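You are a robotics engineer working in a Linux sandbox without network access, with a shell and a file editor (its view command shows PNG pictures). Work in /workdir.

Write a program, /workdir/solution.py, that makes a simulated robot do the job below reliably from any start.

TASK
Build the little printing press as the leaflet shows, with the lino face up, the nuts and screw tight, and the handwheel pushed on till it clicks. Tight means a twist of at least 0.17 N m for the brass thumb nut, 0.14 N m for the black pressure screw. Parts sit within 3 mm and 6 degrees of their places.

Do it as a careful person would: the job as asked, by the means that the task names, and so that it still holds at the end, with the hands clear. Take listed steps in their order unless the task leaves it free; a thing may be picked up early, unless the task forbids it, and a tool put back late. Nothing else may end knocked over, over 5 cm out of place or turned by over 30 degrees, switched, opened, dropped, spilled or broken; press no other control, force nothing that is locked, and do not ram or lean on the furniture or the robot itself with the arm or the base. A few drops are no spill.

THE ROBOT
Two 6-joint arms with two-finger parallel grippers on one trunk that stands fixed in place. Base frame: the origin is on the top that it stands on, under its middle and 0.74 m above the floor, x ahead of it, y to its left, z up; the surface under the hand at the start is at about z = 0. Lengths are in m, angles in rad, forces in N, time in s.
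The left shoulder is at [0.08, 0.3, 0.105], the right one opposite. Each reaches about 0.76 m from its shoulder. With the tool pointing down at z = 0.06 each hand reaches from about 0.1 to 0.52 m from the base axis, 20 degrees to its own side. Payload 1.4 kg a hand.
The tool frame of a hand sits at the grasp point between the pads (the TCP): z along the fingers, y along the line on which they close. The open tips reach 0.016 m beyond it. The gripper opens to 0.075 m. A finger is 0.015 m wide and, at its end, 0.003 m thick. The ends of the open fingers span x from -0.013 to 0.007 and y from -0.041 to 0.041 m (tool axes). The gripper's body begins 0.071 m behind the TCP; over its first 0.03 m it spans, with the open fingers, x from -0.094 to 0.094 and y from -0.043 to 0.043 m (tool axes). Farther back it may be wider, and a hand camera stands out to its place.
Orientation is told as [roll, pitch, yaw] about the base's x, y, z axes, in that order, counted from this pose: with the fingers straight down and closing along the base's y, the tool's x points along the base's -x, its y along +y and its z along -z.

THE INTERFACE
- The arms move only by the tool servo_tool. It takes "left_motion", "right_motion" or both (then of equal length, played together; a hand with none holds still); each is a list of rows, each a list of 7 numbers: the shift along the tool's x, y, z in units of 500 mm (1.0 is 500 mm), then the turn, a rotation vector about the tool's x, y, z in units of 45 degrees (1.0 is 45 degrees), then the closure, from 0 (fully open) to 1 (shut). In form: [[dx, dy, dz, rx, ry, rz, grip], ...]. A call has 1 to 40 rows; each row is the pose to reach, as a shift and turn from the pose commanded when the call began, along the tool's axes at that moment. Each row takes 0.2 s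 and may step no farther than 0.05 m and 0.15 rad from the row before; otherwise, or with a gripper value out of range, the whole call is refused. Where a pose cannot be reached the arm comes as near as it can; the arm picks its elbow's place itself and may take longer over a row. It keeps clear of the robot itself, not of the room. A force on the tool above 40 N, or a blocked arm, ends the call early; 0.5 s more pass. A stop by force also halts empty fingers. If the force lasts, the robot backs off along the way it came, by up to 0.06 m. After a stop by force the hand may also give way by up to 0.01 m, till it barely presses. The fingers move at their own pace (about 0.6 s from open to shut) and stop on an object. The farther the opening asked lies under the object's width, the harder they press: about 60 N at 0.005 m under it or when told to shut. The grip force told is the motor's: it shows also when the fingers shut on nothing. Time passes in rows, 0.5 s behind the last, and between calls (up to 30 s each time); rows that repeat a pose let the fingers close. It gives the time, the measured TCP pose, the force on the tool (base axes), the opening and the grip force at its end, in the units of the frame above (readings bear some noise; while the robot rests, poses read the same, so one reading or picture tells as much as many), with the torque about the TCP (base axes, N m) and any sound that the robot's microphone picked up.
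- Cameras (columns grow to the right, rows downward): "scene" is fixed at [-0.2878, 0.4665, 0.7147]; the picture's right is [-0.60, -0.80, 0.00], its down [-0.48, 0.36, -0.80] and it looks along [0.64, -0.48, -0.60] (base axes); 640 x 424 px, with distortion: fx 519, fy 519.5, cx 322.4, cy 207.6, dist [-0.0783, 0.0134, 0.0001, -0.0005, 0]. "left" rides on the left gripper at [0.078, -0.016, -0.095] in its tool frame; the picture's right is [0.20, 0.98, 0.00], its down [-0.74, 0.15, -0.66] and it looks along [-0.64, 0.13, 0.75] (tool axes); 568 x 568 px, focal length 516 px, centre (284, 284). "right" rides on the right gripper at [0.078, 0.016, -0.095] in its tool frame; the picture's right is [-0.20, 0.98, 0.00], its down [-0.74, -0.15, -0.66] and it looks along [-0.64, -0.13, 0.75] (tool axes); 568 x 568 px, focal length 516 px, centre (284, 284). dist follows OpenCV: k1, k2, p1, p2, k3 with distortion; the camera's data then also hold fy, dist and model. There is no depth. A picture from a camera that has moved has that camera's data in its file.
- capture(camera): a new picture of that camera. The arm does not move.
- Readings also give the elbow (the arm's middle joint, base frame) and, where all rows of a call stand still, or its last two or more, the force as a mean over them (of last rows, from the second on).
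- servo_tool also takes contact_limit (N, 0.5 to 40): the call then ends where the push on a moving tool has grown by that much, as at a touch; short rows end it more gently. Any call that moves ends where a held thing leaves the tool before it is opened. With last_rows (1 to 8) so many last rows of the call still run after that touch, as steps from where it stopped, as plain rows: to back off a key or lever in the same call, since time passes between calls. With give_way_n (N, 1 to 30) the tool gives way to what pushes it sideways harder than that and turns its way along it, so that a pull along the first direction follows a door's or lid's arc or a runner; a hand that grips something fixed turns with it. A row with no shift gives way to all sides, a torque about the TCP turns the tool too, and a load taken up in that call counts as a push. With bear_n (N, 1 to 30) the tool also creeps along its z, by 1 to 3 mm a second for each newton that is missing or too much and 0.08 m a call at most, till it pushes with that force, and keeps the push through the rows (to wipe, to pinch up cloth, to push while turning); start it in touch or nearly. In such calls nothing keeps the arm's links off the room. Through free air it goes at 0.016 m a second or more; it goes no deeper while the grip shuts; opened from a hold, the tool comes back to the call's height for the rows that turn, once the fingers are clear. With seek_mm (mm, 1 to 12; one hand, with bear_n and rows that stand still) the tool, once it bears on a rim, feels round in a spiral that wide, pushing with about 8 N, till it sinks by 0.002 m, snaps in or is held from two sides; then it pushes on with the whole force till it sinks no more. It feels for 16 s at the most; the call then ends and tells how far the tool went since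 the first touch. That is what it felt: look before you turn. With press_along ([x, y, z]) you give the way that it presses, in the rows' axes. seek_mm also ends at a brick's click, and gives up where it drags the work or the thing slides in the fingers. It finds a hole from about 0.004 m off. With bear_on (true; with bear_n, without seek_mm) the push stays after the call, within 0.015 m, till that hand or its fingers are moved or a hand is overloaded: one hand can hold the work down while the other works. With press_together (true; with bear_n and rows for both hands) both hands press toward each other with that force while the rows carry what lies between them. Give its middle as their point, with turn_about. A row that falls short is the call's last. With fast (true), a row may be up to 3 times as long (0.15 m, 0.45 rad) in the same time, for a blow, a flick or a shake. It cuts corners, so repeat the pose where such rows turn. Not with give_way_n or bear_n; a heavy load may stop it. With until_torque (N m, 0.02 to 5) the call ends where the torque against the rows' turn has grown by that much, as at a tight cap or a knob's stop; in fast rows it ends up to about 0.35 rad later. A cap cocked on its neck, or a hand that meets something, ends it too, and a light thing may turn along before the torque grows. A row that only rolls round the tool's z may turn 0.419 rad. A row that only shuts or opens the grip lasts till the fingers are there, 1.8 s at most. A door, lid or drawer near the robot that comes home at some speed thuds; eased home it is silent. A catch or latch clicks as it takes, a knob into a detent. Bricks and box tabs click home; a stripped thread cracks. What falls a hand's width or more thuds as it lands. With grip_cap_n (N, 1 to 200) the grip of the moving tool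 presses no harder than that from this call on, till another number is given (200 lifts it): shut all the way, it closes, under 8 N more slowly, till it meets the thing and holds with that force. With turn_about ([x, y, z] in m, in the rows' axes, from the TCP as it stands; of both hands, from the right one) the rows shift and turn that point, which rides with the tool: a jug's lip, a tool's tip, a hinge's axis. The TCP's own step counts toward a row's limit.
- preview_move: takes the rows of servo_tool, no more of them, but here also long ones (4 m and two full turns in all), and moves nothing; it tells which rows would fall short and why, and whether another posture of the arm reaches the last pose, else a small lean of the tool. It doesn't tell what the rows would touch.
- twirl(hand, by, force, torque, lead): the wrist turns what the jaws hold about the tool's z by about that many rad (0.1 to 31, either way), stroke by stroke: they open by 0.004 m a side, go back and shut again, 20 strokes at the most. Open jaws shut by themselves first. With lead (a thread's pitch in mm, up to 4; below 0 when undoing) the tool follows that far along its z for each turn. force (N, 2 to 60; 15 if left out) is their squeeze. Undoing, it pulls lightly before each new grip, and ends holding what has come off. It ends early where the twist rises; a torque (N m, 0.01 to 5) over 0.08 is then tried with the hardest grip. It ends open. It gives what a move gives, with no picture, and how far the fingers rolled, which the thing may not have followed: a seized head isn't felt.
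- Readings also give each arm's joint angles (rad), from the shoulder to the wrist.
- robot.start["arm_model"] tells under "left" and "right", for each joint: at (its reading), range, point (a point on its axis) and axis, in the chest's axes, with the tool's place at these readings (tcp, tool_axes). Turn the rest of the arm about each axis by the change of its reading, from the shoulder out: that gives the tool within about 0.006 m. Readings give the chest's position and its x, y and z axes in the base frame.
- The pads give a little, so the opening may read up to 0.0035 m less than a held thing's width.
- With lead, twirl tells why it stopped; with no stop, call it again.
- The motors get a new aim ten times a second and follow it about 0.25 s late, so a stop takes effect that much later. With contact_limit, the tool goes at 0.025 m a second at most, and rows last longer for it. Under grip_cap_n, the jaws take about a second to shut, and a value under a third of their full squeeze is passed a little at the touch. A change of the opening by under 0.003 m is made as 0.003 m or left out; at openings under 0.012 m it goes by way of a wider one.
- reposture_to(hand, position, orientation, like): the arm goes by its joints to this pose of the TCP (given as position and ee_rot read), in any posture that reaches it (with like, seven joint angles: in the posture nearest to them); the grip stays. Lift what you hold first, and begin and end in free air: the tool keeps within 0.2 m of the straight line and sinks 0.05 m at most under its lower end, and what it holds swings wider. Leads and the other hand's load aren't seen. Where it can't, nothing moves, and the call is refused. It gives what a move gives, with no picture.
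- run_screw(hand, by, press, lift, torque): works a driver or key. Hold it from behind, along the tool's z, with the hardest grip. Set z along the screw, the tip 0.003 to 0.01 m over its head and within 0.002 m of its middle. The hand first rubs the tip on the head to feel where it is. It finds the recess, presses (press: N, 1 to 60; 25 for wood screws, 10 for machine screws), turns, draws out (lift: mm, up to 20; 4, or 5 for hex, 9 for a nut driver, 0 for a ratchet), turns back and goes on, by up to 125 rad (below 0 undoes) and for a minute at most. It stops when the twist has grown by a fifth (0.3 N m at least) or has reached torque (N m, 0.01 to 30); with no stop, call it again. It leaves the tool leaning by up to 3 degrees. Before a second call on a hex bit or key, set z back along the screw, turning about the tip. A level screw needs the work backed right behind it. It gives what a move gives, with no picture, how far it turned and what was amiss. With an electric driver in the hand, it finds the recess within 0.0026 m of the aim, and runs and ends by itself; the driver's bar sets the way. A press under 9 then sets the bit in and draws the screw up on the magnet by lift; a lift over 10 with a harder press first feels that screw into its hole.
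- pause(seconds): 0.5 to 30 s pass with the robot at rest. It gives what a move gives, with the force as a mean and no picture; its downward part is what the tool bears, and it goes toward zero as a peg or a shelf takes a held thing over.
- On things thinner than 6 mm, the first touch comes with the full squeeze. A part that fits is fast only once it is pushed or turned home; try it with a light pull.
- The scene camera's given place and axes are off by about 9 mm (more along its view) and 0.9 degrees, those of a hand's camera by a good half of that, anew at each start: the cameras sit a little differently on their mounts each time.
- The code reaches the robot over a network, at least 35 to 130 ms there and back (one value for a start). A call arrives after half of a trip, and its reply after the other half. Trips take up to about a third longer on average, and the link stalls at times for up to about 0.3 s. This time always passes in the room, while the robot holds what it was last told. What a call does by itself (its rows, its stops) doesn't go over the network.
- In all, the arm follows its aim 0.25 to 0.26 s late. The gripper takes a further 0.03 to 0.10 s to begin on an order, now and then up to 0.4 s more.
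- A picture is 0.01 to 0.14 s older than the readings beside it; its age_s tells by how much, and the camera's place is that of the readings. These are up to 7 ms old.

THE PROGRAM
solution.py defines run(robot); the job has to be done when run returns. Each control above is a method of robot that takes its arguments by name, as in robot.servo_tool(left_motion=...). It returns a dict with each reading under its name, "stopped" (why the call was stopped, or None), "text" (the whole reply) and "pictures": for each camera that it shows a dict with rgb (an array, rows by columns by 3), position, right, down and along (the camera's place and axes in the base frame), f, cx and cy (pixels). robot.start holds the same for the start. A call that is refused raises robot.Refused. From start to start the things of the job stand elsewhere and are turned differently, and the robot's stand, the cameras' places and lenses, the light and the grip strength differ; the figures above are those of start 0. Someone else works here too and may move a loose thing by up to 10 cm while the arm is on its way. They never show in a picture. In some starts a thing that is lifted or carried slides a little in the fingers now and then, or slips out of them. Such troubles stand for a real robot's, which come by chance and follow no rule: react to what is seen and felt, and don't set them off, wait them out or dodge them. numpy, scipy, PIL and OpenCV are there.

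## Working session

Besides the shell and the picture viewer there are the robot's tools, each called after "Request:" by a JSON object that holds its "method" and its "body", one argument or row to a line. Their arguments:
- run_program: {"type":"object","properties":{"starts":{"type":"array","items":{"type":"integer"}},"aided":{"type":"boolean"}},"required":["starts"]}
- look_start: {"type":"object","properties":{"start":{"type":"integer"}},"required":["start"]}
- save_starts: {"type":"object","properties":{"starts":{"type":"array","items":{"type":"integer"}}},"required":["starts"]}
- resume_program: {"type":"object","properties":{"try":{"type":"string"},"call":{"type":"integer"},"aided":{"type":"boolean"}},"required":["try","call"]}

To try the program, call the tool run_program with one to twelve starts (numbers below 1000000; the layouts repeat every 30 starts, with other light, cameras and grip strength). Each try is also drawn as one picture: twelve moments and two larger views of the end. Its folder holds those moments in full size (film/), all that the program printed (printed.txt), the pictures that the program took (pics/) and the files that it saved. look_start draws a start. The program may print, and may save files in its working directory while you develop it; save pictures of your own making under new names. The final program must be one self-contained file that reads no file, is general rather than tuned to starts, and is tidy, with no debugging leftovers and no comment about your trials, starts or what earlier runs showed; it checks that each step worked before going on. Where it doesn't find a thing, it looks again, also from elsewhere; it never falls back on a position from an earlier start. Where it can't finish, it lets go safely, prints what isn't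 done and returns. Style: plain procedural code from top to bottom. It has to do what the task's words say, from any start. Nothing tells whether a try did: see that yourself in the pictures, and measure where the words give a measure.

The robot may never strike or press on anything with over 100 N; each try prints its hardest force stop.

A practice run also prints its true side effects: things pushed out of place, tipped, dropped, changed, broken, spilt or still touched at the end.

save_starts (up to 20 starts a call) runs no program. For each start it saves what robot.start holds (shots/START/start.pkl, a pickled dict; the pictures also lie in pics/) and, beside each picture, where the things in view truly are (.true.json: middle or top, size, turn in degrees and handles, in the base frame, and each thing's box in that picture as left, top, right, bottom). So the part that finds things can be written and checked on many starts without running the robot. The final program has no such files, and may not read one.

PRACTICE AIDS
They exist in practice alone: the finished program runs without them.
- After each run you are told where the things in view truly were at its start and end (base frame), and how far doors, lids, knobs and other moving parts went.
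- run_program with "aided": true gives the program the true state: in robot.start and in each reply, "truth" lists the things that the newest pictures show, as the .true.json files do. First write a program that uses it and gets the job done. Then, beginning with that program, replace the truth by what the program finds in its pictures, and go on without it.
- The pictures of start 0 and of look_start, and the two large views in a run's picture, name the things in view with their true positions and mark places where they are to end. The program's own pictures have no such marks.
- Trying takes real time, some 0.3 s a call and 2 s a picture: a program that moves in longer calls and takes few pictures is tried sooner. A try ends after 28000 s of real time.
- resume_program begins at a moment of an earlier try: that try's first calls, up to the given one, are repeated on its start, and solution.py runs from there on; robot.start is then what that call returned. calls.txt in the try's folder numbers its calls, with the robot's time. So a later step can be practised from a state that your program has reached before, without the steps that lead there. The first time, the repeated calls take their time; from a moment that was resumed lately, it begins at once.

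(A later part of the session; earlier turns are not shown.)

```bash
cd /workdir; cat src/a_geometry.py src/b_shapes.py
```

```text
"""Builds the little printing press with both arms.

The hand cameras find the parts by matching their shapes. Pictures of the press frame
calibrate the arms. Each part is taken with a grasp that also suits its place, lined up
by sight, set in and checked. Poses are 4 x 4 matrices in metres; shapes are given in mm.
"""
import functools
import itertools
from types import SimpleNamespace as Record

import cv2
import numpy as np
from scipy.optimize import least_squares
from scipy.sparse.csgraph import dijkstra
from scipy.spatial import ConvexHull

X, Y, Z = np.eye(3)
MM = 0.001
PI = np.pi
HERE = np.eye(4)
invert = np.linalg.inv


class Trouble(Exception):
    """A step did not work out."""


FAULTS = (Trouble, ValueError, IndexError, cv2.error)


def manages(action, *arguments):
    """Tells whether an action works out, and prints why if not."""
    try:
        action(*arguments)
    except FAULTS as trouble:
        print(trouble)
        return False
    return True


# ---------------------------------------------------------------- poses

def rigid(turn=(0, 0, 0), shift=(0, 0, 0)):
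    pose = np.eye(4)
    pose[:3, :3] = cv2.Rodrigues(np.array(turn, float))[0]
    pose[:3, 3] = shift
    return pose


def moved(shift):
    return rigid(shift=shift)


def from_axes(x, y, z, origin):
    pose = np.eye(4)
    left, _, right = np.linalg.svd(np.array([x, y, z], float).T)
    pose[:3, :3], pose[:3, 3] = left @ right, origin
    return pose


def apply(pose, points):
    return points @ pose[:3, :3].T + pose[:3, 3]


def apply_all(poses, points):
    return points @ np.swapaxes(poses[:, :3, :3], 1, 2) + poses[:, None, :3, 3]


def twist(pose):
    """The shift and the rotation vector of a pose."""
    return np.concatenate([pose[:3, 3], cv2.Rodrigues(pose[:3, :3])[0].ravel()])


def untwist(step):
    return rigid(step[3:], step[:3])


def adjoint(pose):
    """Carries a small twist from a pose's own axes to those that the pose is given in."""
    carry = np.zeros((6, 6))
    carry[:3, :3] = carry[3:, 3:] = pose[:3, :3]
    carry[:3, 3:] = np.cross(pose[:3, 3], pose[:3, :3].T).T
    return carry


def turned_about(point, turn):
    return moved(point) @ rigid(turn) @ moved(-np.asarray(point))


def length(vectors):
    return np.sqrt(np.sum(np.square(vectors), axis=-1))


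def unit(vectors):
    return vectors / (length(vectors)[..., None] + 1e-12)


def angle_between(a, b):
    return np.arccos(np.clip(np.sum(unit(a) * unit(b), axis=-1), -1, 1))


# ---------------------------------------------------------------- shapes made of convex solids

def box(xs, ys, zs):
    return np.array(list(itertools.product(xs, ys, zs)), float)


def stack(*layers):
    """A solid through rectangles, each given as (xs, ys, z)."""
    return np.vstack([box(xs, ys, [z]) for xs, ys, z in layers])


def lathe(profile, axis=Z, origin=(0, 0, 0), sides=32):
    """A round solid from (radius, height) pairs."""
    turns = np.arange(sides)[:, None] * 2 * PI / sides
    circle = np.cos(turns) * np.roll(axis, 1) + np.sin(turns) * np.roll(axis, 2)
    return np.vstack([radius * circle + height * axis + origin for radius, height in profile])


def both(size):
    return -size, size


def mirrored(solids, *axes):
    for axis in axes:
        solids = solids + [solid * (1 - 2 * axis) for solid in solids]
    return solids


def depth(shape, points):
    """How far points lie outside the shape (below zero: inside)."""
    heights = points @ shape.planes[:, :3].T + shape.planes[:, 3]
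    return np.maximum.reduceat(heights, shape.first, axis=1).min(1)


def edge_samples(corners, hull, step):
    """Rows of point, direction and the two face normals along a solid's edges."""
    rows = []
    normals = hull.equations[:, :3]
    for face, (triangle, neighbours) in enumerate(zip(hull.simplices, hull.neighbors)):
        for k, other in enumerate(neighbours):
            if other > face and normals[face] @ normals[other] < 0.9999:
                a, b = corners[np.delete(triangle, k)]
                count = max(1, round(length(b - a) / step))
                shares = (np.arange(count)[:, None] + 0.5) / count
                rest = np.concatenate([unit(b - a), normals[face], normals[other]])
                rows.append(np.hstack([a + shares * (b - a), np.tile(rest, (count, 1))]))
    return np.vstack(rows)


def skin_samples(corners, hull, spacing):
    """Rows of point and normal, strewn evenly over a solid's faces."""
    triangles = corners[hull.simplices]
    areas = length(np.cross(triangles[:, 1] - triangles[:, 0], triangles[:, 2] - triangles[:, 0])) / 2
    chance = np.random.default_rng(0)
    faces = chance.choice(len(areas), int(areas.sum() / spacing ** 2) + 1, p=areas / areas.sum())
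    shares = chance.dirichlet([2, 2, 2], len(faces))
    return np.hstack([np.einsum("nk,nkd->nd", shares, triangles[faces]), hull.equations[faces, :3]])


def make_shape(painted, rings=(), step=2.0, rough=0):
    """painted: {tint: solids}. rings: (centre, radius, normal) of circles seen on its faces. rough: how deep its knurls are."""
    tints = [tint for tint in painted for _ in painted[tint]]
    solids = [solid * MM for tint in painted for solid in painted[tint]]
    hulls = [ConvexHull(solid) for solid in solids]
    planes = [np.unique(hull.equations.round(6), axis=0) for hull in hulls]
    corners = np.vstack(solids)
    shape = Record(solids=solids, corners=corners, low=corners.min(0), high=corners.max(0),
                   planes=np.vstack(planes), first=np.cumsum([0] + [len(p) for p in planes[:-1]]),
                   outlines={}, rough=rough * MM)
    shape.centre = (shape.low + shape.high) / 2
    shape.radius = length(corners - shape.centre).max()

    edges = np.vstack([edge_samples(solid, hull, step * MM) for solid, hull in zip(solids, hulls)])
    at, one, two = edges[:, :3], edges[:, 6:9], edges[:, 9:12]
    left, right, over = (depth(shape, at + 0.2 * MM * unit(way)) < 0 for way in (one - two, two - one, one + two))
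    sharp = np.sum(one * two, axis=1) < 0.92
    keep = np.where(sharp, np.where(over, left ^ right, ~(left ^ right)), ~over)
    edges, sharp = edges[keep], sharp[keep]
    shape.hull_points = np.vstack([edges[:, :3], corners])
    for centre, radius, normal in rings:
        spokes = lathe([(1, 0)], np.abs(normal), sides=max(12, int(2 * PI * radius / step)))
        normals = np.tile(normal, (len(spokes), 2))
        edges = np.vstack([edges, np.hstack([(centre + radius * spokes) * MM, np.cross(normal, spokes), normals])])
        sharp = np.append(sharp, np.ones(len(spokes), bool))
    shape.edges, shape.sharp = edges, sharp

    skins = [skin_samples(solid, hull, shape.radius / 7) for solid, hull in zip(solids, hulls)]
    skin, tint = np.vstack(skins), np.repeat(tints, [len(rows) for rows in skins])
    outside = depth(shape, skin[:, :3] + 0.3 * MM * skin[:, 3:]) > 0
    shape.skin, shape.tint = skin[outside], tint[outside]
    points = np.vstack([shape.hull_points, shape.skin[:, :3]])
    shape.cloud = points[np.unique((points / min(0.018, shape.radius / 3)).round(), axis=0, return_index=True)[1]]
    return shape


def with_edges(shape, keep):
    """The same shape with only some of its edges."""
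    return Record(**{**vars(shape), "edges": shape.edges[keep], "sharp": shape.sharp[keep]})


def hidden(shape, eye, points, swell=-0.05 * MM):
    """Which points the shape, grown by swell, hides from the eye (all in the shape's axes)."""
    rays = points - eye
    reach = length(rays)[:, None]
    slope = (rays / reach) @ shape.planes[:, :3].T
    meets = (swell - shape.planes[:, :3] @ eye - shape.planes[:, 3]) / np.where(np.abs(slope) < 1e-9, 1e-9, slope)
    enter = np.maximum.reduceat(np.where(slope < -1e-9, meets, 0), shape.first, axis=1)
    leave = np.minimum.reduceat(np.where(slope >= -1e-9, meets, 9), shape.first, axis=1)
    return ((enter < leave) & (enter < reach - 0.7 * MM)).any(1)


def gap(shape, pose, other, other_pose, far=0.02):
    """The clearance between two shapes, told up to far."""
    if length(apply(pose, shape.centre) - apply(other_pose, other.centre)) > shape.radius + other.radius + far:
        return far
    relative = invert(pose) @ other_pose
    for body, points in ((shape, apply(relative, other.hull_points)), (other, apply(invert(relative), shape.hull_points))):
        near = points[((points > body.low - far) & (points < body.high + far)).all(1)]
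        if len(near):
            far = min(far, depth(body, near).min())
    return far


# ---------------------------------------------------------------- the press and its parts
# Every part is drawn as it sits in the press: x along the bed, y along the rollers, z up.

STUDS = [np.array([-18.5, 41, 0]), np.array([18.5, -41, 0])]


def frame_shape():
    post = np.vstack([stack(((10.6, 41.8), (35.2, 46.9), 11.7), ((11.6, 26), (35.2, 46.9), 121.9)),
                      box([10.6], (35.2, 46.9), [120])])
    legs = [box(xs, (18.9, 25.3), (11.7, 43.3)) for xs in ((20.2, 29.9), (69.5, 79))]
    guide = stack(((15, 26.2), (29.6, 35.2), 44.1), ((15, 26.2), (29.6, 35.2), 58.8), ((15, 26.2), (34, 35.2), 62.5))
    studs = [lathe([(2.95, 121.9), (2.95, 145.3), (2, 146.2)], origin=stud, sides=16) for stud in STUDS]
    return make_shape({
        "green": [box(both(85), both(55.9), (1.3, 11.7))] + mirrored([post] + legs, X, Y)
        + mirrored([box(both(10.6), (35.2, 46.9), (11.7, 21.6))], Y),
        "steel": mirrored([box((16.9, 82.1), (18, 26.2), (43.3, 50))], X, Y) + studs,
        "bronze": mirrored([guide], X, Y)}, step=3)


def board_shape():
    """The parts board with its wooden rests, in the frame's axes."""
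    rests = mirrored([box((-80, 40), (371, 380), (0, 15))], Y)
    rests += [wall + (91, 165, 0) for wall in mirrored([box((7, 11), both(11), (0, 23.3))], X) + mirrored([box(both(7), (7, 11), (0, 23.3))], Y)]
    rests += [box((48.5, 92), (y - 4, y + 4), (0, 9.5)) for y in (-167, -223)]
    for (x, half), y in itertools.product(((-30, 16), (-120, 11)), (-154, -236)):
        rests += [box((x - half, x + half), (y - 4, y + 4), (0, 10))]
        rests += [box((x + side * half, x + side * (half - 5.2)), (y - 4, y + 4), (10, 20.4)) for side in (-1, 1)]
    rests += [box((-82, -26), ys, (0, 11)) for ys in ((-305, -299.5), (-325, -319))]
    rests += [box(xs, (-319, -305), (0, 11)) for xs in ((-82, -77), (-31, -26))]
    rests += [box((-40, 60), (276, 324), (0, 9.5)), box((-10, 50), (155, 175), (0, 9.5))]
    return make_shape({"grey": [box((-170, 130), both(380), (-6, 0))], "wood": rests}, step=5)


def surroundings_shape():
    """Room to keep out of, in the frame's axes: the leaflet, the wall and the goods beside the board."""
    return make_shape({"grey": [stack(((153, 400), (-200, 320), -6), ((275, 400), (-200, 320), 270)),
                                box((350, 400), both(800), (-6, 700)), box((220, 400), both(800), (-6, 30)),
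                                box((-200, 50), (-800, -437), (-6, 40)), box((120, 400), (600, 800), (-6, 60))]}, step=15)


def bearing_shape():
    foot = stack((both(8.55), both(9), 0), (both(10.06), both(9), 2.5), (both(10.06), both(9), 9.1))
    prong = stack(((5.23, 10.06), both(9), 9.1), ((5.23, 10.06), both(9), 31), ((8, 10.06), both(9), 36))
    flange = stack(((10.06, 14), (7.7, 9), 2.5), ((10.06, 14), (6.25, 9), 5.5), ((10.06, 14), (6.25, 9), 36))
    return make_shape({"bronze": [foot] + mirrored([prong], X) + mirrored([flange], X, Y)}, step=1.5)


def block_shape():
    core = stack((both(8.3), both(4.9), 0), (both(10.06), both(6.25), 2.5), (both(10.06), both(6.25), 16))
    cheek = stack((both(14), (7.7, 9), 5), (both(14), (6.25, 9), 8), (both(14), (6.25, 9), 16))
    return make_shape({"black": [core] + mirrored([cheek], Y)}, step=1.5)


def steel_roller_shape():
    return make_shape({"steel": [lathe([(13, -29), (14, -28), (14, 28), (13, 29)], Y),
                                 lathe([(4, -78), (5, -77), (5, 49), (4, 50)], Y, sides=20)]})


def rubber_roller_shape():
    return make_shape({"black": [lathe([(13.85, -34.5), (13.85, 34.5)], Y)], "steel": [lathe([(10, -47), (10, 47)], Y)]})


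def bed_shape():
    rim = mirrored([box((27.8, 75), both(28.75), (5, 10))], X) + mirrored([box(both(27.8), (22.2, 28.75), (5, 10))], Y)
    return make_shape({"steel": [box(both(75), both(28.75), (0.3, 5))] + rim}, step=2.5)


def lino_shape():
    return make_shape({"wood": [box(both(27), both(21.8), (0.7, 10.5))], "print": [box(both(27), both(21.8), (10.5, 12.8))]})


def yoke_shape():
    return make_shape({"steel": [box(both(14), both(34), (0.2, 9.9))] + mirrored([box(both(8.9), (34, 47), (0.2, 9.9))], Y)})


def bridge_shape():
    holes = [((0, 0, 14), 3.6, Z)] + [(stud + z * Z, 3.2, way * Z) for stud in STUDS for z, way in ((9.9, 1), (0, -1))]
    return make_shape({"green": [box(both(26), both(53), (0, 9.9))], "brass": [lathe([(9.1, 9.9), (9.1, 14)], sides=24)]}, holes)


def nut_shape():
    return make_shape({"brass": [lathe([(7.2, 3), (10.95, 4), (10.95, 13.15), (10.2, 14)]), lathe([(7.2, 0), (7.2, 3)], sides=24)]},
                      [((0, 0, 14), 2.7, Z), ((0, 0, 0), 2.7, -Z)], step=1.5)


def screw_shape():
    return make_shape({"black": [lathe([(4, 34), (14.75, 35.8), (14.75, 46.5), (8, 48)])],
                       "steel": [lathe([(2.6, 0), (3.9, 1.6), (3.9, 34)], sides=20)]}, step=1.5, rough=0.7)


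def wheel_shape():
    disc = lathe([(26, 0), (28, -2), (28, -12), (26, -14)], Y, sides=40)
    return make_shape({"red": [disc]}, [((0, 0, 0), 4.9, Y), ((0, -14, 0), 20.4, -Y), ((0, -14, 0), 9.1, -Y)], rough=0.7)


def along(axis, places, start=(0, 0, 0)):
    return [np.add(start, place * axis) for place in places]


def make_kind(name, shape, tint, ups, grips, axis=Z, folds=2, weight=0.5):
    """ups: the ways up that it can rest. grips: (closing axis, width, middles). It looks the same folds times round axis."""
    return Record(name=name, shape=shape, tint=tint, ups=ups, grips=grips, axis=axis, round=folds > 2, weight=weight, grasps=None,
                  twins=np.array([rigid(axis * 2 * PI * k / folds) for k in range(folds)]))


def make_kinds():
    kinds = [
        make_kind("bed", bed_shape(), "steel", [Z], [(Y, 58, along(X, (0, 25, 40, 46, 52, 60), 7 * Z))], weight=3),
        make_kind("bridge", bridge_shape(), "green", [Z, -Z], [(X, 52, box([0], (0, 12, 24), (5, 9)))], weight=2),
        make_kind("steel roller", steel_roller_shape(), "steel", [Z], [(X, 28, along(Y, range(-24, 25, 6)))], Y, 24, 5),
        make_kind("rubber roller", rubber_roller_shape(), "black", [Z], [(X, 28, along(Y, (-16, -8, 0, 8, 16)))], Y, 24, 2),
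        make_kind("yoke", yoke_shape(), "steel", [Z], [(X, 28, along(Y, (0, 10, 20), 6 * Z))], weight=2),
        make_kind("handwheel", wheel_shape(), "red", [Z, Y, -Y],
                  [(X, 56, [(0, -7, 0)]), (Y, 14, [(0, -7, 20)]), (-Y, 14, [(0, -7, 20)])], Y, 24),
        make_kind("lino", lino_shape(), "print", [Z],
                  [(Y, 44, box((0, 10, 17, 22), [0], (9, 12, 15))), (X, 54, box([0], (0, 10), (9, 12)))], weight=0.2),
        make_kind("screw", screw_shape(), "black", [X, Z, -Z],
                  [(X, 30, along(Z, (40, 44))), (X, 8, along(Z, (18, 26))), (Z, 15, [(0, 12, 41)]), (-Z, 15, [(0, 12, 41)])], Z, 24),
        make_kind("bearing", bearing_shape(), "bronze", [Z, Y, X],
                  [(Y, 18, box((0, 7), [0], (8, 19, 29))), (X, 28, along(Z, (12, 20, 28)))]),
        make_kind("block", block_shape(), "black", [Z, Y, X, -Z], [(Y, 18, box((0, 6), [0], (9, 12))), (X, 28, along(Z, (9, 12)))]),
        make_kind("nut", nut_shape(), "brass", [Z, -Z, X, unit(X + Z)],
                  [(X, 22, along(Z, (8, 11))), (Z, 14, [(0, 0, 7)]), (-Z, 14, [(0, 0, 7)])], Z, 24, 0.2)]
    kinds = {kind.name: kind for kind in kinds}
    kinds["rubber roller"].twins = np.vstack([kinds["rubber roller"].twins, rigid(PI * Z) @ kinds["rubber roller"].twins])
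    return kinds


def make_step(name, place, gates, rim, guided, drop, base=None, way=Z, narrow=X + Y, entry=HERE, twist=0, room=2):
    """A step of the leaflet: a part's place in the frame, or on a base that is another part. The hand leaves it at entry.

    Heights are in mm out along way from there. The part is lined up at the gates. At the rim it meets a fit that is close
    along the narrow axes. From guided on it gets there alone, and the hand should bring it to within drop.
    A threaded part has to take twist N m. The hand keeps room mm from the press."""
    seat = moved(np.multiply(place, MM))
    return Record(name=name, seat=seat, entry=seat @ entry, direct=entry is HERE, gates=np.multiply(gates, MM), rim=rim * MM,
                  guided=guided * MM, drop=drop * MM, base=base, way=way, narrow=narrow, twist=twist, room=room)


STEPS = [
    *(make_step("bearing", (0, y, 21.6), (130, 103), 98, 75, 50) for y in (41, -41)),
    make_step("steel roller", (0, 0, 36.2), (130,), 0, 70, 55),
    make_step("bed", (-0.5, 0, 50.3), (102, 16), 12.5, 9, 7, narrow=Y),
    make_step("lino", (-0.5, 0, 55), (76, 9), 5, 3, 0, "bed", narrow=Y, entry=rigid(0.127 * Y, (-0.021, 0, 0.0035))),
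    make_step("rubber roller", (0, 0, 82), (83, 56), 49, 35, 25),
    *(make_step("block", (0, y, 92), (60, 33), 26, 21, 18) for y in (41, -41)),
    make_step("yoke", (0, 0, 108), (44, 17), 14, 11, 9),
    make_step("bridge", (0, 0, 122), (36, 27), 24, 12, 5),
    *(make_step("nut", stud + 131.9 * Z, (21, 11), 7.9, 4.4, 2, entry=moved(6.4 * MM * Z), twist=0.17) for stud in STUDS),
    make_step("screw", (0, 0, 117.9), (28, 13), 10, 5.5, 2, "bridge", entry=moved(8 * MM * Z), twist=0.14),
    make_step("handwheel", (0, -66, 36.2), (28, 15), 11, 6.5, 0, way=-Y, narrow=X + Z, room=10)]


# ---------------------------------------------------------------- the hand, in the tool's axes

def finger_solids(opening):
    cuts = [((-4.5, 6.4), (0, 2.7), 16), ((-13.5, 6.8), (0, 4.1), 6), ((-27.4, 7.8), (0, 6.6), -12.6),
            ((-42, 8.8), (0.9, 13.5), -32), ((-66, 13), (0.5, 19), -52)]
    solids = [stack(a, b) for a, b in zip(cuts, cuts[1:])] + [box((-93, 14), (0, 22), (-66, -52))]
    return mirrored([solid + Y * opening / 2 for solid in solids], Y)


@functools.cache
def fingers_shape(opening):
    return make_shape({"black": finger_solids(opening)}, step=1.5)


@functools.cache
def hand_shape(side, opening):
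    """The whole hand at an opening in whole mm. side is 1 for the left one and -1 for the right."""
    camera = np.array([87, -18 * side, -105])
    body = [box((-94, 8), both(44), (-84, -66)), box((-94, -70), both(18), (-110, -84)),
            lathe([(32, -84), (32, -196)], origin=(-44, 0, 0), sides=12),
            np.vstack([box(both(5), both(5), both(5)) + end for end in (camera, (-20, 0, -114))]),
            lathe([(12, -19), (20, -8), (20, 8), (12, 19)], origin=camera, sides=8)]
    return make_shape({"black": finger_solids(opening) + body}, step=4)


@functools.cache
def hand_points(side, width, opening):
    """Points all over a hand whose fingers move between two openings. Away from the tips it is less sure, and drawn wider."""
    shapes = [hand_shape(side, opening)] + [fingers_shape(size) for size in (width, (width + opening) // 2)]
    skins = [skin_samples(solid, ConvexHull(solid), 3.5 * MM)[:, :3] for solid in shapes[0].solids]
    points = np.vstack([shapes[0].hull_points] + skins)
    closing = np.vstack([shape.hull_points for shape in shapes[1:]])
    points = np.vstack([points[depth(shapes[0], points) > -MM], closing[closing[:, 2] > -0.01], closing[::3]])
    points[:, :2] *= 1 + np.clip(-1.5 * points[:, 2:], 0, 0.05)
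    return points.astype(np.float32)
```

```bash
cd /workdir; cat src/c_vision.py src/c_with_search.py src/d_arms.py
```

```text
# ---------------------------------------------------------------- pictures

def make_view(shot, pose):
    """A picture with its camera's pose. The image is scaled so that its grain is about one."""
    rgb = shot["rgb"].astype(np.float32)
    image = np.sqrt(cv2.GaussianBlur(rgb, (0, 0), 0.7) + 4)
    grain = np.median(length(image[:, 2:] - image[:, :-2]))
    return Record(rgb=rgb, image=image / max(grain, 0.05), pose=pose, f=shot["f"], size=np.array(rgb.shape[1::-1]),
                  centre=np.array([shot["cx"], shot["cy"]]) - 0.5, white=np.median(rgb, axis=(0, 1)),
                  screens=[], balls=np.zeros((0, 4)), maps={}, blurred={})


def project(view, points):
    """Pixels of points that are given in the camera's axes."""
    return points[..., :2] / np.maximum(points[..., 2:], 1e-3) * view.f + view.centre


def look_up(image, pixels):
    pixels = pixels.astype(np.float32).reshape(len(pixels), -1, 2)
    return cv2.remap(image, pixels[..., 0], pixels[..., 1], cv2.INTER_LINEAR, borderMode=cv2.BORDER_REPLICATE)


def outline(shape, eye):
    """The edge samples that an eye sees on the shape alone."""
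    towards = eye - shape.edges[:, :3]
    one, two = (np.sum(towards * shape.edges[:, k:k + 3], axis=1) > 0 for k in (6, 9))
    edges = shape.edges[(one ^ two) | (one & two & shape.sharp)]
    return edges[~hidden(shape, eye, edges[:, :3])]


def facing_skin(shape, eye):
    index = np.nonzero(np.sum(unit(eye - shape.skin[:, :3]) * shape.skin[:, 3:], axis=1) > 0.15)[0]
    return index[~hidden(shape, eye, shape.skin[index, :3])]


def in_sight(view, thing, points, screens):
    """Which points of a thing lie in the picture and behind none of the screens."""
    placed = apply(thing.pose, points)
    local = apply(invert(view.pose), placed)
    pixels = project(view, local)
    clear = (pixels > 4).all(1) & (pixels < view.size - 5).all(1) & (local[:, 2] > 0.02)
    eye = view.pose[:3, 3]
    rays, reach = unit(placed - eye), length(placed - eye)[:, None]
    ahead = rays @ (view.balls[:, :3] - eye).T
    clear &= ~((length(view.balls[:, :3] - eye) ** 2 - ahead ** 2 < view.balls[:, 3] ** 2) & (ahead > 0) & (ahead < reach)).any(1)
    for screen in screens:
        middle = apply(screen.pose, screen.shape.centre) - eye
        near = clear & (middle @ middle - (rays @ middle) ** 2 < (screen.shape.radius + 2 * MM) ** 2)
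        if screen is not thing and near.any():
            back = invert(screen.pose)
            clear[near] = ~hidden(screen.shape, apply(back, eye), apply(back, placed[near]), screen.swell)
    return clear


def screens_of(view, things):
    """What may hide something in a view: the given things, and the hands as they stood then."""
    return list(things) + [Record(shape=shape, pose=view.pose @ pose, swell=swell) for shape, pose, swell in view.screens]


def edge_pixels(view, relative, edges):
    """Camera points, pixels and image normals of edge samples."""
    points = apply(relative, edges[:, :3])
    pixels = project(view, points)
    along = unit(project(view, points + 0.1 * MM * edges[:, 3:6] @ relative[:3, :3].T) - pixels)
    return points, pixels, along[:, ::-1] * [1, -1]


def seen_edges(view, thing, things):
    edges = outline(thing.shape, apply(invert(thing.pose), view.pose[:3, 3]))
    return edges[in_sight(view, thing, edges[:, :3], screens_of(view, things))]


def coarseness(view, shape, points):
    """How many pixels a shape's knurls span in a picture."""
    return int(np.clip(shape.rough * view.f / points[:, 2].mean() + 0.5, 1, 4))


def match_edges(view, pixels, normals, width, coarse):
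    """For each sample: the offset to the likeliest edge across it, in units of coarse pixels, and how good that edge is."""
    if coarse not in view.blurred:
        view.blurred[coarse] = cv2.GaussianBlur(view.image, (0, 0), 0.01 + 0.7 * np.sqrt(coarse ** 2 - 1))
    reach = int(max(3, 2.5 * width))
    offsets = np.arange(-reach - 1, reach + 1.01, 0.5)
    line = pixels[:, None] + offsets[:, None] * normals[:, None] * coarse
    aside = normals[:, None, ::-1] * [coarse, -coarse]
    strands = [look_up(view.blurred[coarse], line + k * aside) for k in (-2, 0, 2)]
    profile = sum(strands) / 3
    across = length(profile[:, 3:-1] - profile[:, 1:-3])
    along = length((strands[2] - strands[0])[:, 2:-2]) / 4
    offsets = offsets[2:-2]
    peak = np.zeros_like(across)
    peak[:, 1:-1] = (across[:, 1:-1] > across[:, :-2]) & (across[:, 1:-1] >= across[:, 2:])
    worth = peak * across ** 2 / (across ** 2 + 2 + 2 * along ** 2) * np.exp(-0.5 * (offsets / width) ** 2)
    best, rows = worth.argmax(1).clip(1, len(offsets) - 2), np.arange(len(pixels))
    a, b, c = (across[rows, best + k] for k in (-1, 0, 1))
    return offsets[best] + 0.25 * np.clip((a - c) / np.minimum(a - 2 * b + c, -1e-6), -2, 2), worth[rows, best]


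def tie(first, on_first, second, on_second, spread):
    """A belief that two places coincide, within spread (mm and degrees, in their own axes)."""
    return first, on_first, second, on_second, 1 / (np.array(spread) * np.repeat([MM, PI / 180], 3))


def adjust(free, sights, ties, things, widths):
    """Moves the free views and things till the edges of all sights (view, thing) lie on the pictures' edges.

    Gives the covariance of the first of them, in its own axes."""
    place = {id(item): slice(6 * k, 6 * k + 6) for k, item in enumerate(free)}

    def spread_out(*parts):
        rows = np.zeros((len(parts[0][1]), 6 * len(free)))
        for item, columns in parts:
            if id(item) in place:
                rows[:, place[id(item)]] += columns
        return rows

    for round_, width in enumerate(widths):
        if round_ % 2 == 0:
            samples = [seen_edges(view, thing, things) for view, thing in sights]
        slopes, misses, worths = [np.zeros((0, 6 * len(free)))], [[]], [[]]
        for (view, thing), edges in zip(sights, samples):
            if len(edges) < 6:
                continue
            relative = invert(view.pose) @ thing.pose
            points, pixels, normals = edge_pixels(view, relative, edges)
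            coarse = coarseness(view, thing.shape, points)
            miss, worth = match_edges(view, pixels, normals, width, coarse)
            pull = np.c_[normals, -np.sum(normals * points[:, :2], axis=1) / points[:, 2]] * view.f / coarse / points[:, 2:]
            own = pull @ relative[:3, :3]
            slopes.append(spread_out((thing, np.c_[own, np.cross(edges[:, :3], own)]),
                                     (view, -np.c_[pull, np.cross(points, pull)])))
            misses.append(miss)
            worths.append(worth / max(1, width / 1.5) ** 2)
        slopes, misses, worths = np.vstack(slopes), np.concatenate(misses), np.concatenate(worths)
        stiffness, drive = np.eye(6 * len(free)) * 1e-3, np.zeros(6 * len(free))
        for first, on_first, second, on_second, weights in ties:
            rows = weights[:, None] * spread_out((first, -adjoint(invert(on_first))), (second, adjoint(invert(on_second))))
            stiffness += rows.T @ rows
            drive -= rows.T @ (weights * twist(invert(first.pose @ on_first) @ second.pose @ on_second))
        step = np.zeros(6 * len(free))
        for _ in range(4):
            weighted = slopes.T * (worths / (1 + ((misses - slopes @ step) / (0.5 * width)) ** 2))
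            step = np.linalg.solve(weighted @ slopes + stiffness, weighted @ misses + drive)
        for item in free:
            item.pose = item.pose @ untwist(step[place[id(item)]])
    return invert(weighted @ slopes + stiffness)[:6, :6]


def fit_score(view, thing, things):
    """How well the picture bears out a thing's edges, most of all its silhouette, and the share of them in sight."""
    eye = apply(invert(thing.pose), view.pose[:3, 3])
    whole = outline(thing.shape, eye)
    edges = whole[in_sight(view, thing, whole[:, :3], screens_of(view, things))]
    if len(edges) < 12:
        return 0, 0
    points, pixels, normals = edge_pixels(view, invert(view.pose) @ thing.pose, edges)
    misses, worths = match_edges(view, pixels, normals, 3, coarseness(view, thing.shape, points))
    hits = worths * (np.abs(misses) < 1.2)
    rim = np.prod([np.sum((eye - edges[:, :3]) * edges[:, k:k + 3], axis=1) for k in (6, 9)], axis=0) < 0
    present = np.average(np.minimum(hits / 0.5, 1), weights=0.3 + rim)
    return 0.4 * hits.sum() / (worths.sum() + 0.1) + 0.6 * present, len(edges) / len(whole)

# ---------------------------------------------------------------- searching pictures

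TINTS = ["green", "bronze", "brass", "black", "red", "steel", "wood", "print"]
BORDER = 100


def ramp(values, none, full):
    return np.clip((values - none) / (full - none), 0, 1)


def tint_fits(view, colours):
    """For each tint, how well the colours fit it."""
    red, light, blue = np.moveaxis(np.log((colours + 3) / (view.white + 3)), -1, 0)
    warm, yellow = red - light, light - blue
    plain = ramp(np.abs(warm - 0.03) + np.abs(yellow) + 0.06 * np.minimum(light, 0), 0.22, 0.1)
    return [ramp(warm, -0.08, -0.2), ramp(yellow, 0.3, 0.55) * ramp(yellow - warm, 0.05, 0.25),
            ramp(yellow, 0.3, 0.5) * ramp(yellow - 1.6 * warm, -0.05, 0.2), plain * ramp(light, -0.25, -0.6),
            ramp(warm - yellow, 0.15, 0.45), plain * ramp(light, -1.3, -0.7), ramp(warm, 0.12, 0.25) * ramp(yellow, 0.1, 0.25),
            ramp(warm, 0.015, 0.05) * ramp(yellow, 0.2, 0.11)]


def tint_score(view, thing, things):
    """How well the picture bears out a thing's colours."""
    shape = thing.shape
    index = facing_skin(shape, apply(invert(thing.pose), view.pose[:3, 3]))
    index = index[in_sight(view, thing, shape.skin[index, :3], screens_of(view, things))]
    if len(index) < 4:
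        return 0
    pixels = project(view, apply(invert(view.pose) @ thing.pose, shape.skin[index, :3]))
    fits = tint_fits(view, look_up(cv2.blur(view.rgb, (3, 3)), pixels)[:, 0])
    return np.mean([fits[TINTS.index(tint)][k] for k, tint in enumerate(shape.tint[index])])


def edge_maps(view, size):
    """For eight directions, how clearly an edge runs by each pixel."""
    small = cv2.resize(view.image, size, interpolation=cv2.INTER_AREA)
    right, down = cv2.Sobel(small, -1, 1, 0) / 8, cv2.Sobel(small, -1, 0, 1) / 8
    cosine, sine = (right ** 2 - down ** 2).sum(2), (2 * right * down).sum(2)
    power = np.hypot(cosine, sine) + 1e-6
    crest = np.maximum(np.sqrt(power) - 0.8 * cv2.blur(np.sqrt(power), (7, 7)), 0) ** 2
    fits = [np.maximum(0, (cosine * np.cos(turn) + sine * np.sin(turn)) / power) ** 2 for turn in np.arange(8) * PI / 4]
    return [cv2.GaussianBlur(cv2.dilate(fit * crest / (crest + 0.25), np.ones((3, 3))), (0, 0), 0.8) for fit in fits]


def feature_maps(view, shrink):
    """Edge and tint maps at a reduced size, with a neutral value on the fingers and round the picture."""
    if shrink not in view.maps:
        size = tuple(view.size // shrink)
        maps = np.array(edge_maps(view, size) + tint_fits(view, cv2.resize(view.rgb, size, interpolation=cv2.INTER_AREA)), np.float32)
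        covered = np.zeros(size[::-1], np.uint8)
        for shape, pose, _ in view.screens[:1]:
            for solid in shape.solids:
                cv2.fillConvexPoly(covered, cv2.convexHull((project(view, apply(pose, solid)) / shrink).astype(np.int32)), 1)
        maps[:, cv2.dilate(covered, np.ones((3, 3))) > 0] = 0.3
        view.maps[shrink] = np.pad(maps, ((0, 0), (BORDER, BORDER), (BORDER, BORDER)), constant_values=0.3)
    return view.maps[shrink]


def features(shape, eye):
    """A sample of the edges and skin that show from about this eye: points, edge directions and tint channels."""
    way = eye - shape.centre
    key = (*np.round(unit(way) * 8), length(way) < 4 * shape.radius)
    if key not in shape.outlines:
        chance = np.random.default_rng(0)
        edges, skin = outline(shape, eye), facing_skin(shape, eye)
        edges, skin = edges[np.resize(chance.permutation(len(edges)), 72)], np.resize(chance.permutation(skin), 24)
        shape.outlines[key] = (np.vstack([edges[:, :3], shape.skin[skin, :3]]), edges[:, 3:6],
                               [8 + TINTS.index(tint) for tint in shape.tint[skin]])
    return shape.outlines[key]


def slide(view, shape, poses, reach, coarsest=3):
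    """Shifts each pose by up to reach pixels to where it fits the picture best. Gives (score, pose), best first."""
    relative = invert(view.pose) @ poses
    middles = apply_all(relative, shape.centre[None])[:, 0]
    shrink = 2 ** int(np.clip(np.log2(shape.radius * view.f / length(middles[0]) / 13), 1, coarsest))
    points, directions, tints = map(np.array, zip(*[features(shape, invert(pose)[:3, 3]) for pose in relative]))
    pixels = project(view, apply_all(relative, points))
    along = project(view, apply_all(relative, points[:, :72] + 0.1 * MM * directions)) - pixels[:, :72]
    channels = np.hstack([np.round(np.arctan2(along[..., 1], along[..., 0]) * 8 / PI + 4).astype(int) % 8, tints])
    maps, reach = feature_maps(view, shrink), int(reach / shrink) + 1
    windows = np.lib.stride_tricks.sliding_window_view(maps, (2 * reach + 1,) * 2, axis=(1, 2))
    corners = (((pixels + 0.5) / shrink).astype(int) + BORDER - reach).clip(0, np.array(windows.shape[2:0:-1]) - 1)
    found = []
    for pose, middle, channel, corner in zip(relative, middles, channels, corners):
        scores = windows[channel, corner[:, 1], corner[:, 0]].mean(0)
        shift = np.array(np.unravel_index(scores.argmax(), scores.shape))[::-1] - reach
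        ray = np.append(middle[:2] / middle[2] + shift * shrink / view.f, 1)
        found.append((scores.max(), view.pose @ rigid(np.cross(unit(middle), unit(ray))) @ pose))
    return sorted(found, key=lambda entry: -entry[0])


def likely_shifts(view, things, screens, reach):
    """The three shifts of up to reach that best bring the edges of some things, taken together, onto the picture's."""
    seen = [edge_pixels(view, invert(view.pose) @ thing.pose, seen_edges(view, thing, screens)) for thing in things]
    points, _, normals = map(np.vstack, zip(*seen))
    if len(points) < 12:
        return []
    chosen = np.random.default_rng(0).permutation(len(points))[:250]
    points, normals = points[chosen], normals[chosen]
    across = np.linspace(-reach, reach, 2 * int(np.clip(reach * view.f / np.median(points[:, 2]) / 3, 2, 16)) + 1)
    shifts = box(across, across, np.linspace(-reach, reach, 9))
    maps = feature_maps(view, 2)
    cells = ((project(view, points + shifts[:, None]) + 0.5) / 2 + BORDER).astype(int).clip(0, maps.shape[1] - 1)
    channels = np.round(np.arctan2(normals[:, 1], normals[:, 0]) * 8 / PI).astype(int) % 8
    scores = maps[channels, cells[..., 1], cells[..., 0]].mean(1) - 0.03 * (length(shifts) / reach) ** 2
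    best = []
    for _ in range(3):
        best.append(shifts[scores.argmax()])
        scores[length(shifts - best[-1]) < reach / 3] = -1
    return [view.pose[:3, :3] @ shift for shift in best]


def resting(shape, up, height=0):
    """The pose of a shape that rests this way up, with its middle over the origin."""
    pose = rigid(unit(np.cross(up, Z) + 1e-6 * X) * angle_between(up, Z)) @ moved(-shape.centre)
    return moved((height - apply(pose, shape.corners)[:, 2].min()) * Z) @ pose


def rest_poses(kind, ups, step=10):
    """The different looking poses of a kind on a level top."""
    poses = []
    for up in ups:
        upright = abs(up @ kind.axis) > 0.99
        turns = np.arange(0, 360 / len(kind.twins) if upright else 360, 360 if upright and kind.round else step)
        poses += list(spin(2, np.radians(turns)) @ resting(kind.shape, up))
    return np.array(poses)


def search(view, kind, height, wanted):
    """Likely poses of a kind on a top at this height, at the places that are wanted. Gives (score, pose), best first."""
    found = []
    poses, eye = rest_poses(kind, kind.ups), view.pose[:3, 3]
    fitting = feature_maps(view, 4)[8 + TINTS.index(kind.tint), BORDER:, BORDER:]
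    for pixel in itertools.product(range(55, view.size[0], 92), range(55, 400, 92)):
        ray = view.pose[:3, :3] @ np.append((pixel - view.centre) / view.f, 1)
        place = eye + ray * (eye[2] - height - kind.shape.centre[2]) / max(-ray[2], 0.01)
        column, row = np.array(pixel) // 4
        if wanted(place) and (fitting[max(row - 14, 0):row + 14, max(column - 14, 0):column + 14] > 0.45).sum() > 8:
            found += slide(view, kind.shape, moved((*place[:2], height)) @ poses, 52)[:3]
    return sorted(found, key=lambda entry: -entry[0])

# ---------------------------------------------------------------- the arms' kinematics
# Joints: base, shoulder, elbow, wrist pitch, wrist yaw, roll. All of this works on stacks of poses, too.

JOINTS = [0, 1, 3, 4, 5, 6]
SHOULDER, UPPER_ARM, FOREARM, WRIST = 0.02 * X, 0.264 * Z, 0.245 * X + 0.06 * Z, -0.074 * Z
TOOL_DOWN = np.diag([-1.0, 1, -1, 1])
FLANGE = moved((-0.044, 0, -0.1663)) @ TOOL_DOWN
ARM_BALLS = [(0, (0, 0, -75), 55), (0, (12, 0, -10), 52), (1, (0, 0, 60), 42), (1, (0, 0, 110), 36), (1, (0, 0, 160), 36),
             (1, (0, 0, 210), 42), (2, (0, 0, 5), 55), (2, (40, 0, 55), 48), (2, (95, 0, 60), 35), (2, (145, 0, 60), 33),
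             (2, (195, 0, 60), 35), (3, (0, 0, -5), 48), (3, (68, 0, -74), 44)]
HAND_BALLS = [((-44, 0, -160), 47), ((-48, 0, -115), 42), ((-70, 26, -70), 40), ((-70, -26, -70), 40), ((-14, 26, -66), 42),
              ((-14, -26, -66), 42), ((-10, 36, -18), 24), ((-10, -36, -18), 24), ((-8, 0, -14), 30), ((0, 38, 8), 10),
              ((0, -38, 8), 10), ((35, 0, -110), 18), ((87, 0, -105), 22)]
RADII = np.array([ball[-1] for ball in ARM_BALLS + HAND_BALLS]) * MM
FOOT = np.array([[9, 83, 37, 27], [9, -83, 37, 27]]) * MM
POLE = np.array([[40, 0, 15, 48], [35, 0, 55, 38]] + [[40 - 0.33 * z, 0, z, 26] for z in range(90, 600, 35)]) * MM


def spin(axis, angles):
    """A stack of turns about coordinate axis 0, 1 or 2."""
    poses = np.zeros(np.shape(angles) + (4, 4)) + np.eye(4)
    i, j = (axis + 1) % 3, (axis + 2) % 3
    poses[..., i, i] = poses[..., j, j] = np.cos(angles)
    poses[..., j, i] = np.sin(angles)
    poses[..., i, j] = -poses[..., j, i]
    return poses


def links(arm, joints):
    """The poses of turret, upper arm, forearm, wrist and tool."""
    q = np.moveaxis(joints, -1, 0)
    turret = moved(arm.base) @ spin(2, q[0])
    upper = turret @ moved(SHOULDER) @ spin(1, q[1])
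    fore = upper @ moved(UPPER_ARM) @ spin(1, q[2] - PI / 2)
    wrist = fore @ moved(FOREARM) @ spin(1, q[3] - PI / 2)
    return turret, upper, fore, wrist, wrist @ moved(WRIST) @ spin(0, PI / 2 - q[4]) @ spin(2, -q[5]) @ FLANGE


def solve(arm, tools):
    """The joints that give these tool poses; not a number where the arm is too short."""
    hand = tools @ invert(FLANGE)
    out = hand[..., :3, 3] - arm.base
    base = np.arctan2(out[..., 1], out[..., 0])
    hand = spin(2, -base) @ hand
    pitch = np.arctan2(hand[..., 0, 2], hand[..., 2, 2])
    far = length(out[..., :2]) - SHOULDER[0] - WRIST[2] * np.sin(pitch)
    high = out[..., 2] - WRIST[2] * np.cos(pitch)
    upper, fore = UPPER_ARM[2], length(FOREARM)
    cosine = (far ** 2 + high ** 2 - upper ** 2 - fore ** 2) / (2 * upper * fore)
    bend = np.arccos(np.where(np.abs(cosine) < 1, cosine, np.nan))
    shoulder = np.arctan2(far, high) - np.arctan2(fore * np.sin(bend), upper + fore * np.cos(bend))
    elbow = bend + np.arctan2(FOREARM[2], FOREARM[0])
    return np.stack([base, shoulder, elbow, pitch + PI - shoulder - elbow, PI / 2 + np.arcsin(hand[..., 1, 2].clip(-1, 1)),
                     np.arctan2(-hand[..., 1, 0], hand[..., 1, 1])], axis=-1)


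def joint_errors(errors, joints):
    """How far the joints truly stand from their readings: an offset each, and sag under the arm's weight."""
    q = np.moveaxis(joints, -1, 0)
    hand = 0.15 * np.sin(q[1] + q[2] + q[3])
    fore = hand + 0.25 * np.sin(q[1] + q[2] - 0.24)
    levers = np.stack([0 * hand, fore + 0.26 * np.sin(q[1]), fore, hand, 0.1 * np.cos(q[4]), 0 * hand], axis=-1)
    return errors[:6] + errors[6:12] * levers


def modelled_camera(arm, joints, errors):
    return links(arm, joints + joint_errors(errors, joints))[-1] @ arm.lens @ untwist(errors[12:])


def camera_at(arm, joints):
    """Where the hand's camera truly is at these joint readings. The offset is what the last picture added to the model."""
    return arm.offset @ modelled_camera(arm, joints, arm.errors)


def tool_at(arm, joints):
    """Where the fingers truly are at these joint readings."""
    return camera_at(arm, joints) @ invert(arm.eye)


def joints_for(arm, tools):
    """The joint readings that truly bring the fingers to these poses."""
    true = solve(arm, invert(arm.offset) @ tools @ arm.eye @ invert(arm.lens @ untwist(arm.errors[12:])))
    return true - joint_errors(arm.errors, true - joint_errors(arm.errors, true))


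def balls(arm, joints):
    """The middles of the balls that stand for the arm and its hand."""
    poses = links(arm, joints + joint_errors(arm.errors, joints))
    hand = [(4, np.add(at, -0.2 * arm.side * max(at[0], 0) * Y), radius) for at, radius in HAND_BALLS]
    return np.stack([poses[link][..., :3, :3] @ np.multiply(at, MM) + poses[link][..., :3, 3]
                     for link, at, _ in ARM_BALLS + hand], axis=-2)


def ball_gap(middles, radii, others, other_radii):
    return (length(middles[..., None, :] - others[..., None, :, :]) - radii[:, None] - other_radii).min((-1, -2))


def body_gap(arm, joints, middles):
    """The clearance of an arm's balls from the robot, the table, the base's axis, and postures in which it was held up."""
    outer = len(ARM_BALLS) - 1
    own = ball_gap(middles[..., outer:, :], RADII[outer:], middles[..., :6, :], RADII[:6])
    foot = ball_gap(middles[..., outer:, :], RADII[outer:], arm.base * (X + Y) + FOOT[:, :3], FOOT[:, 3])
    pole = ball_gap(middles[..., 4:, :], RADII[4:], POLE[:, :3], POLE[:, 3]) + 0.005
    neighbour = ball_gap(middles[..., outer - 1:, :], RADII[outer - 1:], arm.neighbour, RADII[:7]) - 0.022
    table = (middles[..., 6:outer + 2, 2] - RADII[6:outer + 2]).min(-1)
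    bars = 0.15 * length((joints[..., None, :] - arm.bars) * [1, 1, 1, 0.5, 0.5, 0.3]).min(-1, initial=9) - 0.01
    axis = np.sum((middles[..., outer + 1, :] - arm.base) * spin(2, joints[..., 0])[..., :3, 0], axis=-1) - 0.04
    return np.min([own, foot, pole, neighbour, table, bars, axis], axis=0)


def joint_room(arm, joints):
    return np.minimum(joints - arm.limits[:, 0], arm.limits[:, 1] - joints)


def strain(arm, joints, spare=0.03):
    """A cost for postures: it grows near the joints' ends, the body and the other shoulder, and is infinite beyond them."""
    cost, fine = np.full(joints.shape[:-1], np.inf), (joint_room(arm, joints) > spare).all(-1)
    joints = joints[fine]
    middles = balls(arm, joints)
    clearance, apart = body_gap(arm, joints, middles), length(middles[:, 11:14, :2] - arm.neighbour[0, :2]).min(1)
    cost[fine] = np.where(clearance > 0, 4 * np.exp(-clearance.clip(0) / 0.008) + 3 * np.exp((0.13 - apart) / 0.04)
                          + np.exp(-joint_room(arm, joints) / 0.1).sum(-1) + 0.3 * (joints[:, 4] - PI / 2) ** 2, np.inf)
    return cost


def read_pose(reading, name):
    roll, pitch, yaw = reading[name + "_ee_rot"]
    return rigid(yaw * Z, reading[name + "_position"]) @ rigid(pitch * Y) @ rigid(roll * X) @ TOOL_DOWN


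def camera_pose(shot):
    return from_axes(shot["right"], shot["down"], shot["along"], shot["position"])


def make_arm(start, name):
    model = start["arm_model"][name]
    limits = np.array(model["range"])[JOINTS]
    limits[0] = np.sort(limits[0] * model["axis"][0][2])
    limits[2, 0], limits[4] = 0.5, (0.4, PI - 0.4)
    side = 1 if name == "left" else -1
    arm = Record(name=name, side=side, limits=limits, errors=np.zeros(18), sightings=[], droop=np.zeros(6), closure=0,
                 held=None, white=None, offset=np.eye(4), bars=np.zeros((0, 6)),
                 base=np.add(start["chest position"], [*model["point"][0][:2], model["point"][1][2]]),
                 lens=invert(read_pose(start, name)) @ camera_pose(start["pictures"][name]))
    arm.eye = arm.lens
    arm.rest = solve(arm, moved((0.24, 0.41 * side, 0.2)) @ rigid(0.55 * side * Z) @ rigid(-0.3 * Y) @ TOOL_DOWN)
    arm.neighbour = balls(arm, arm.rest)[:7] * (1 - 2 * Y)
    return arm
```

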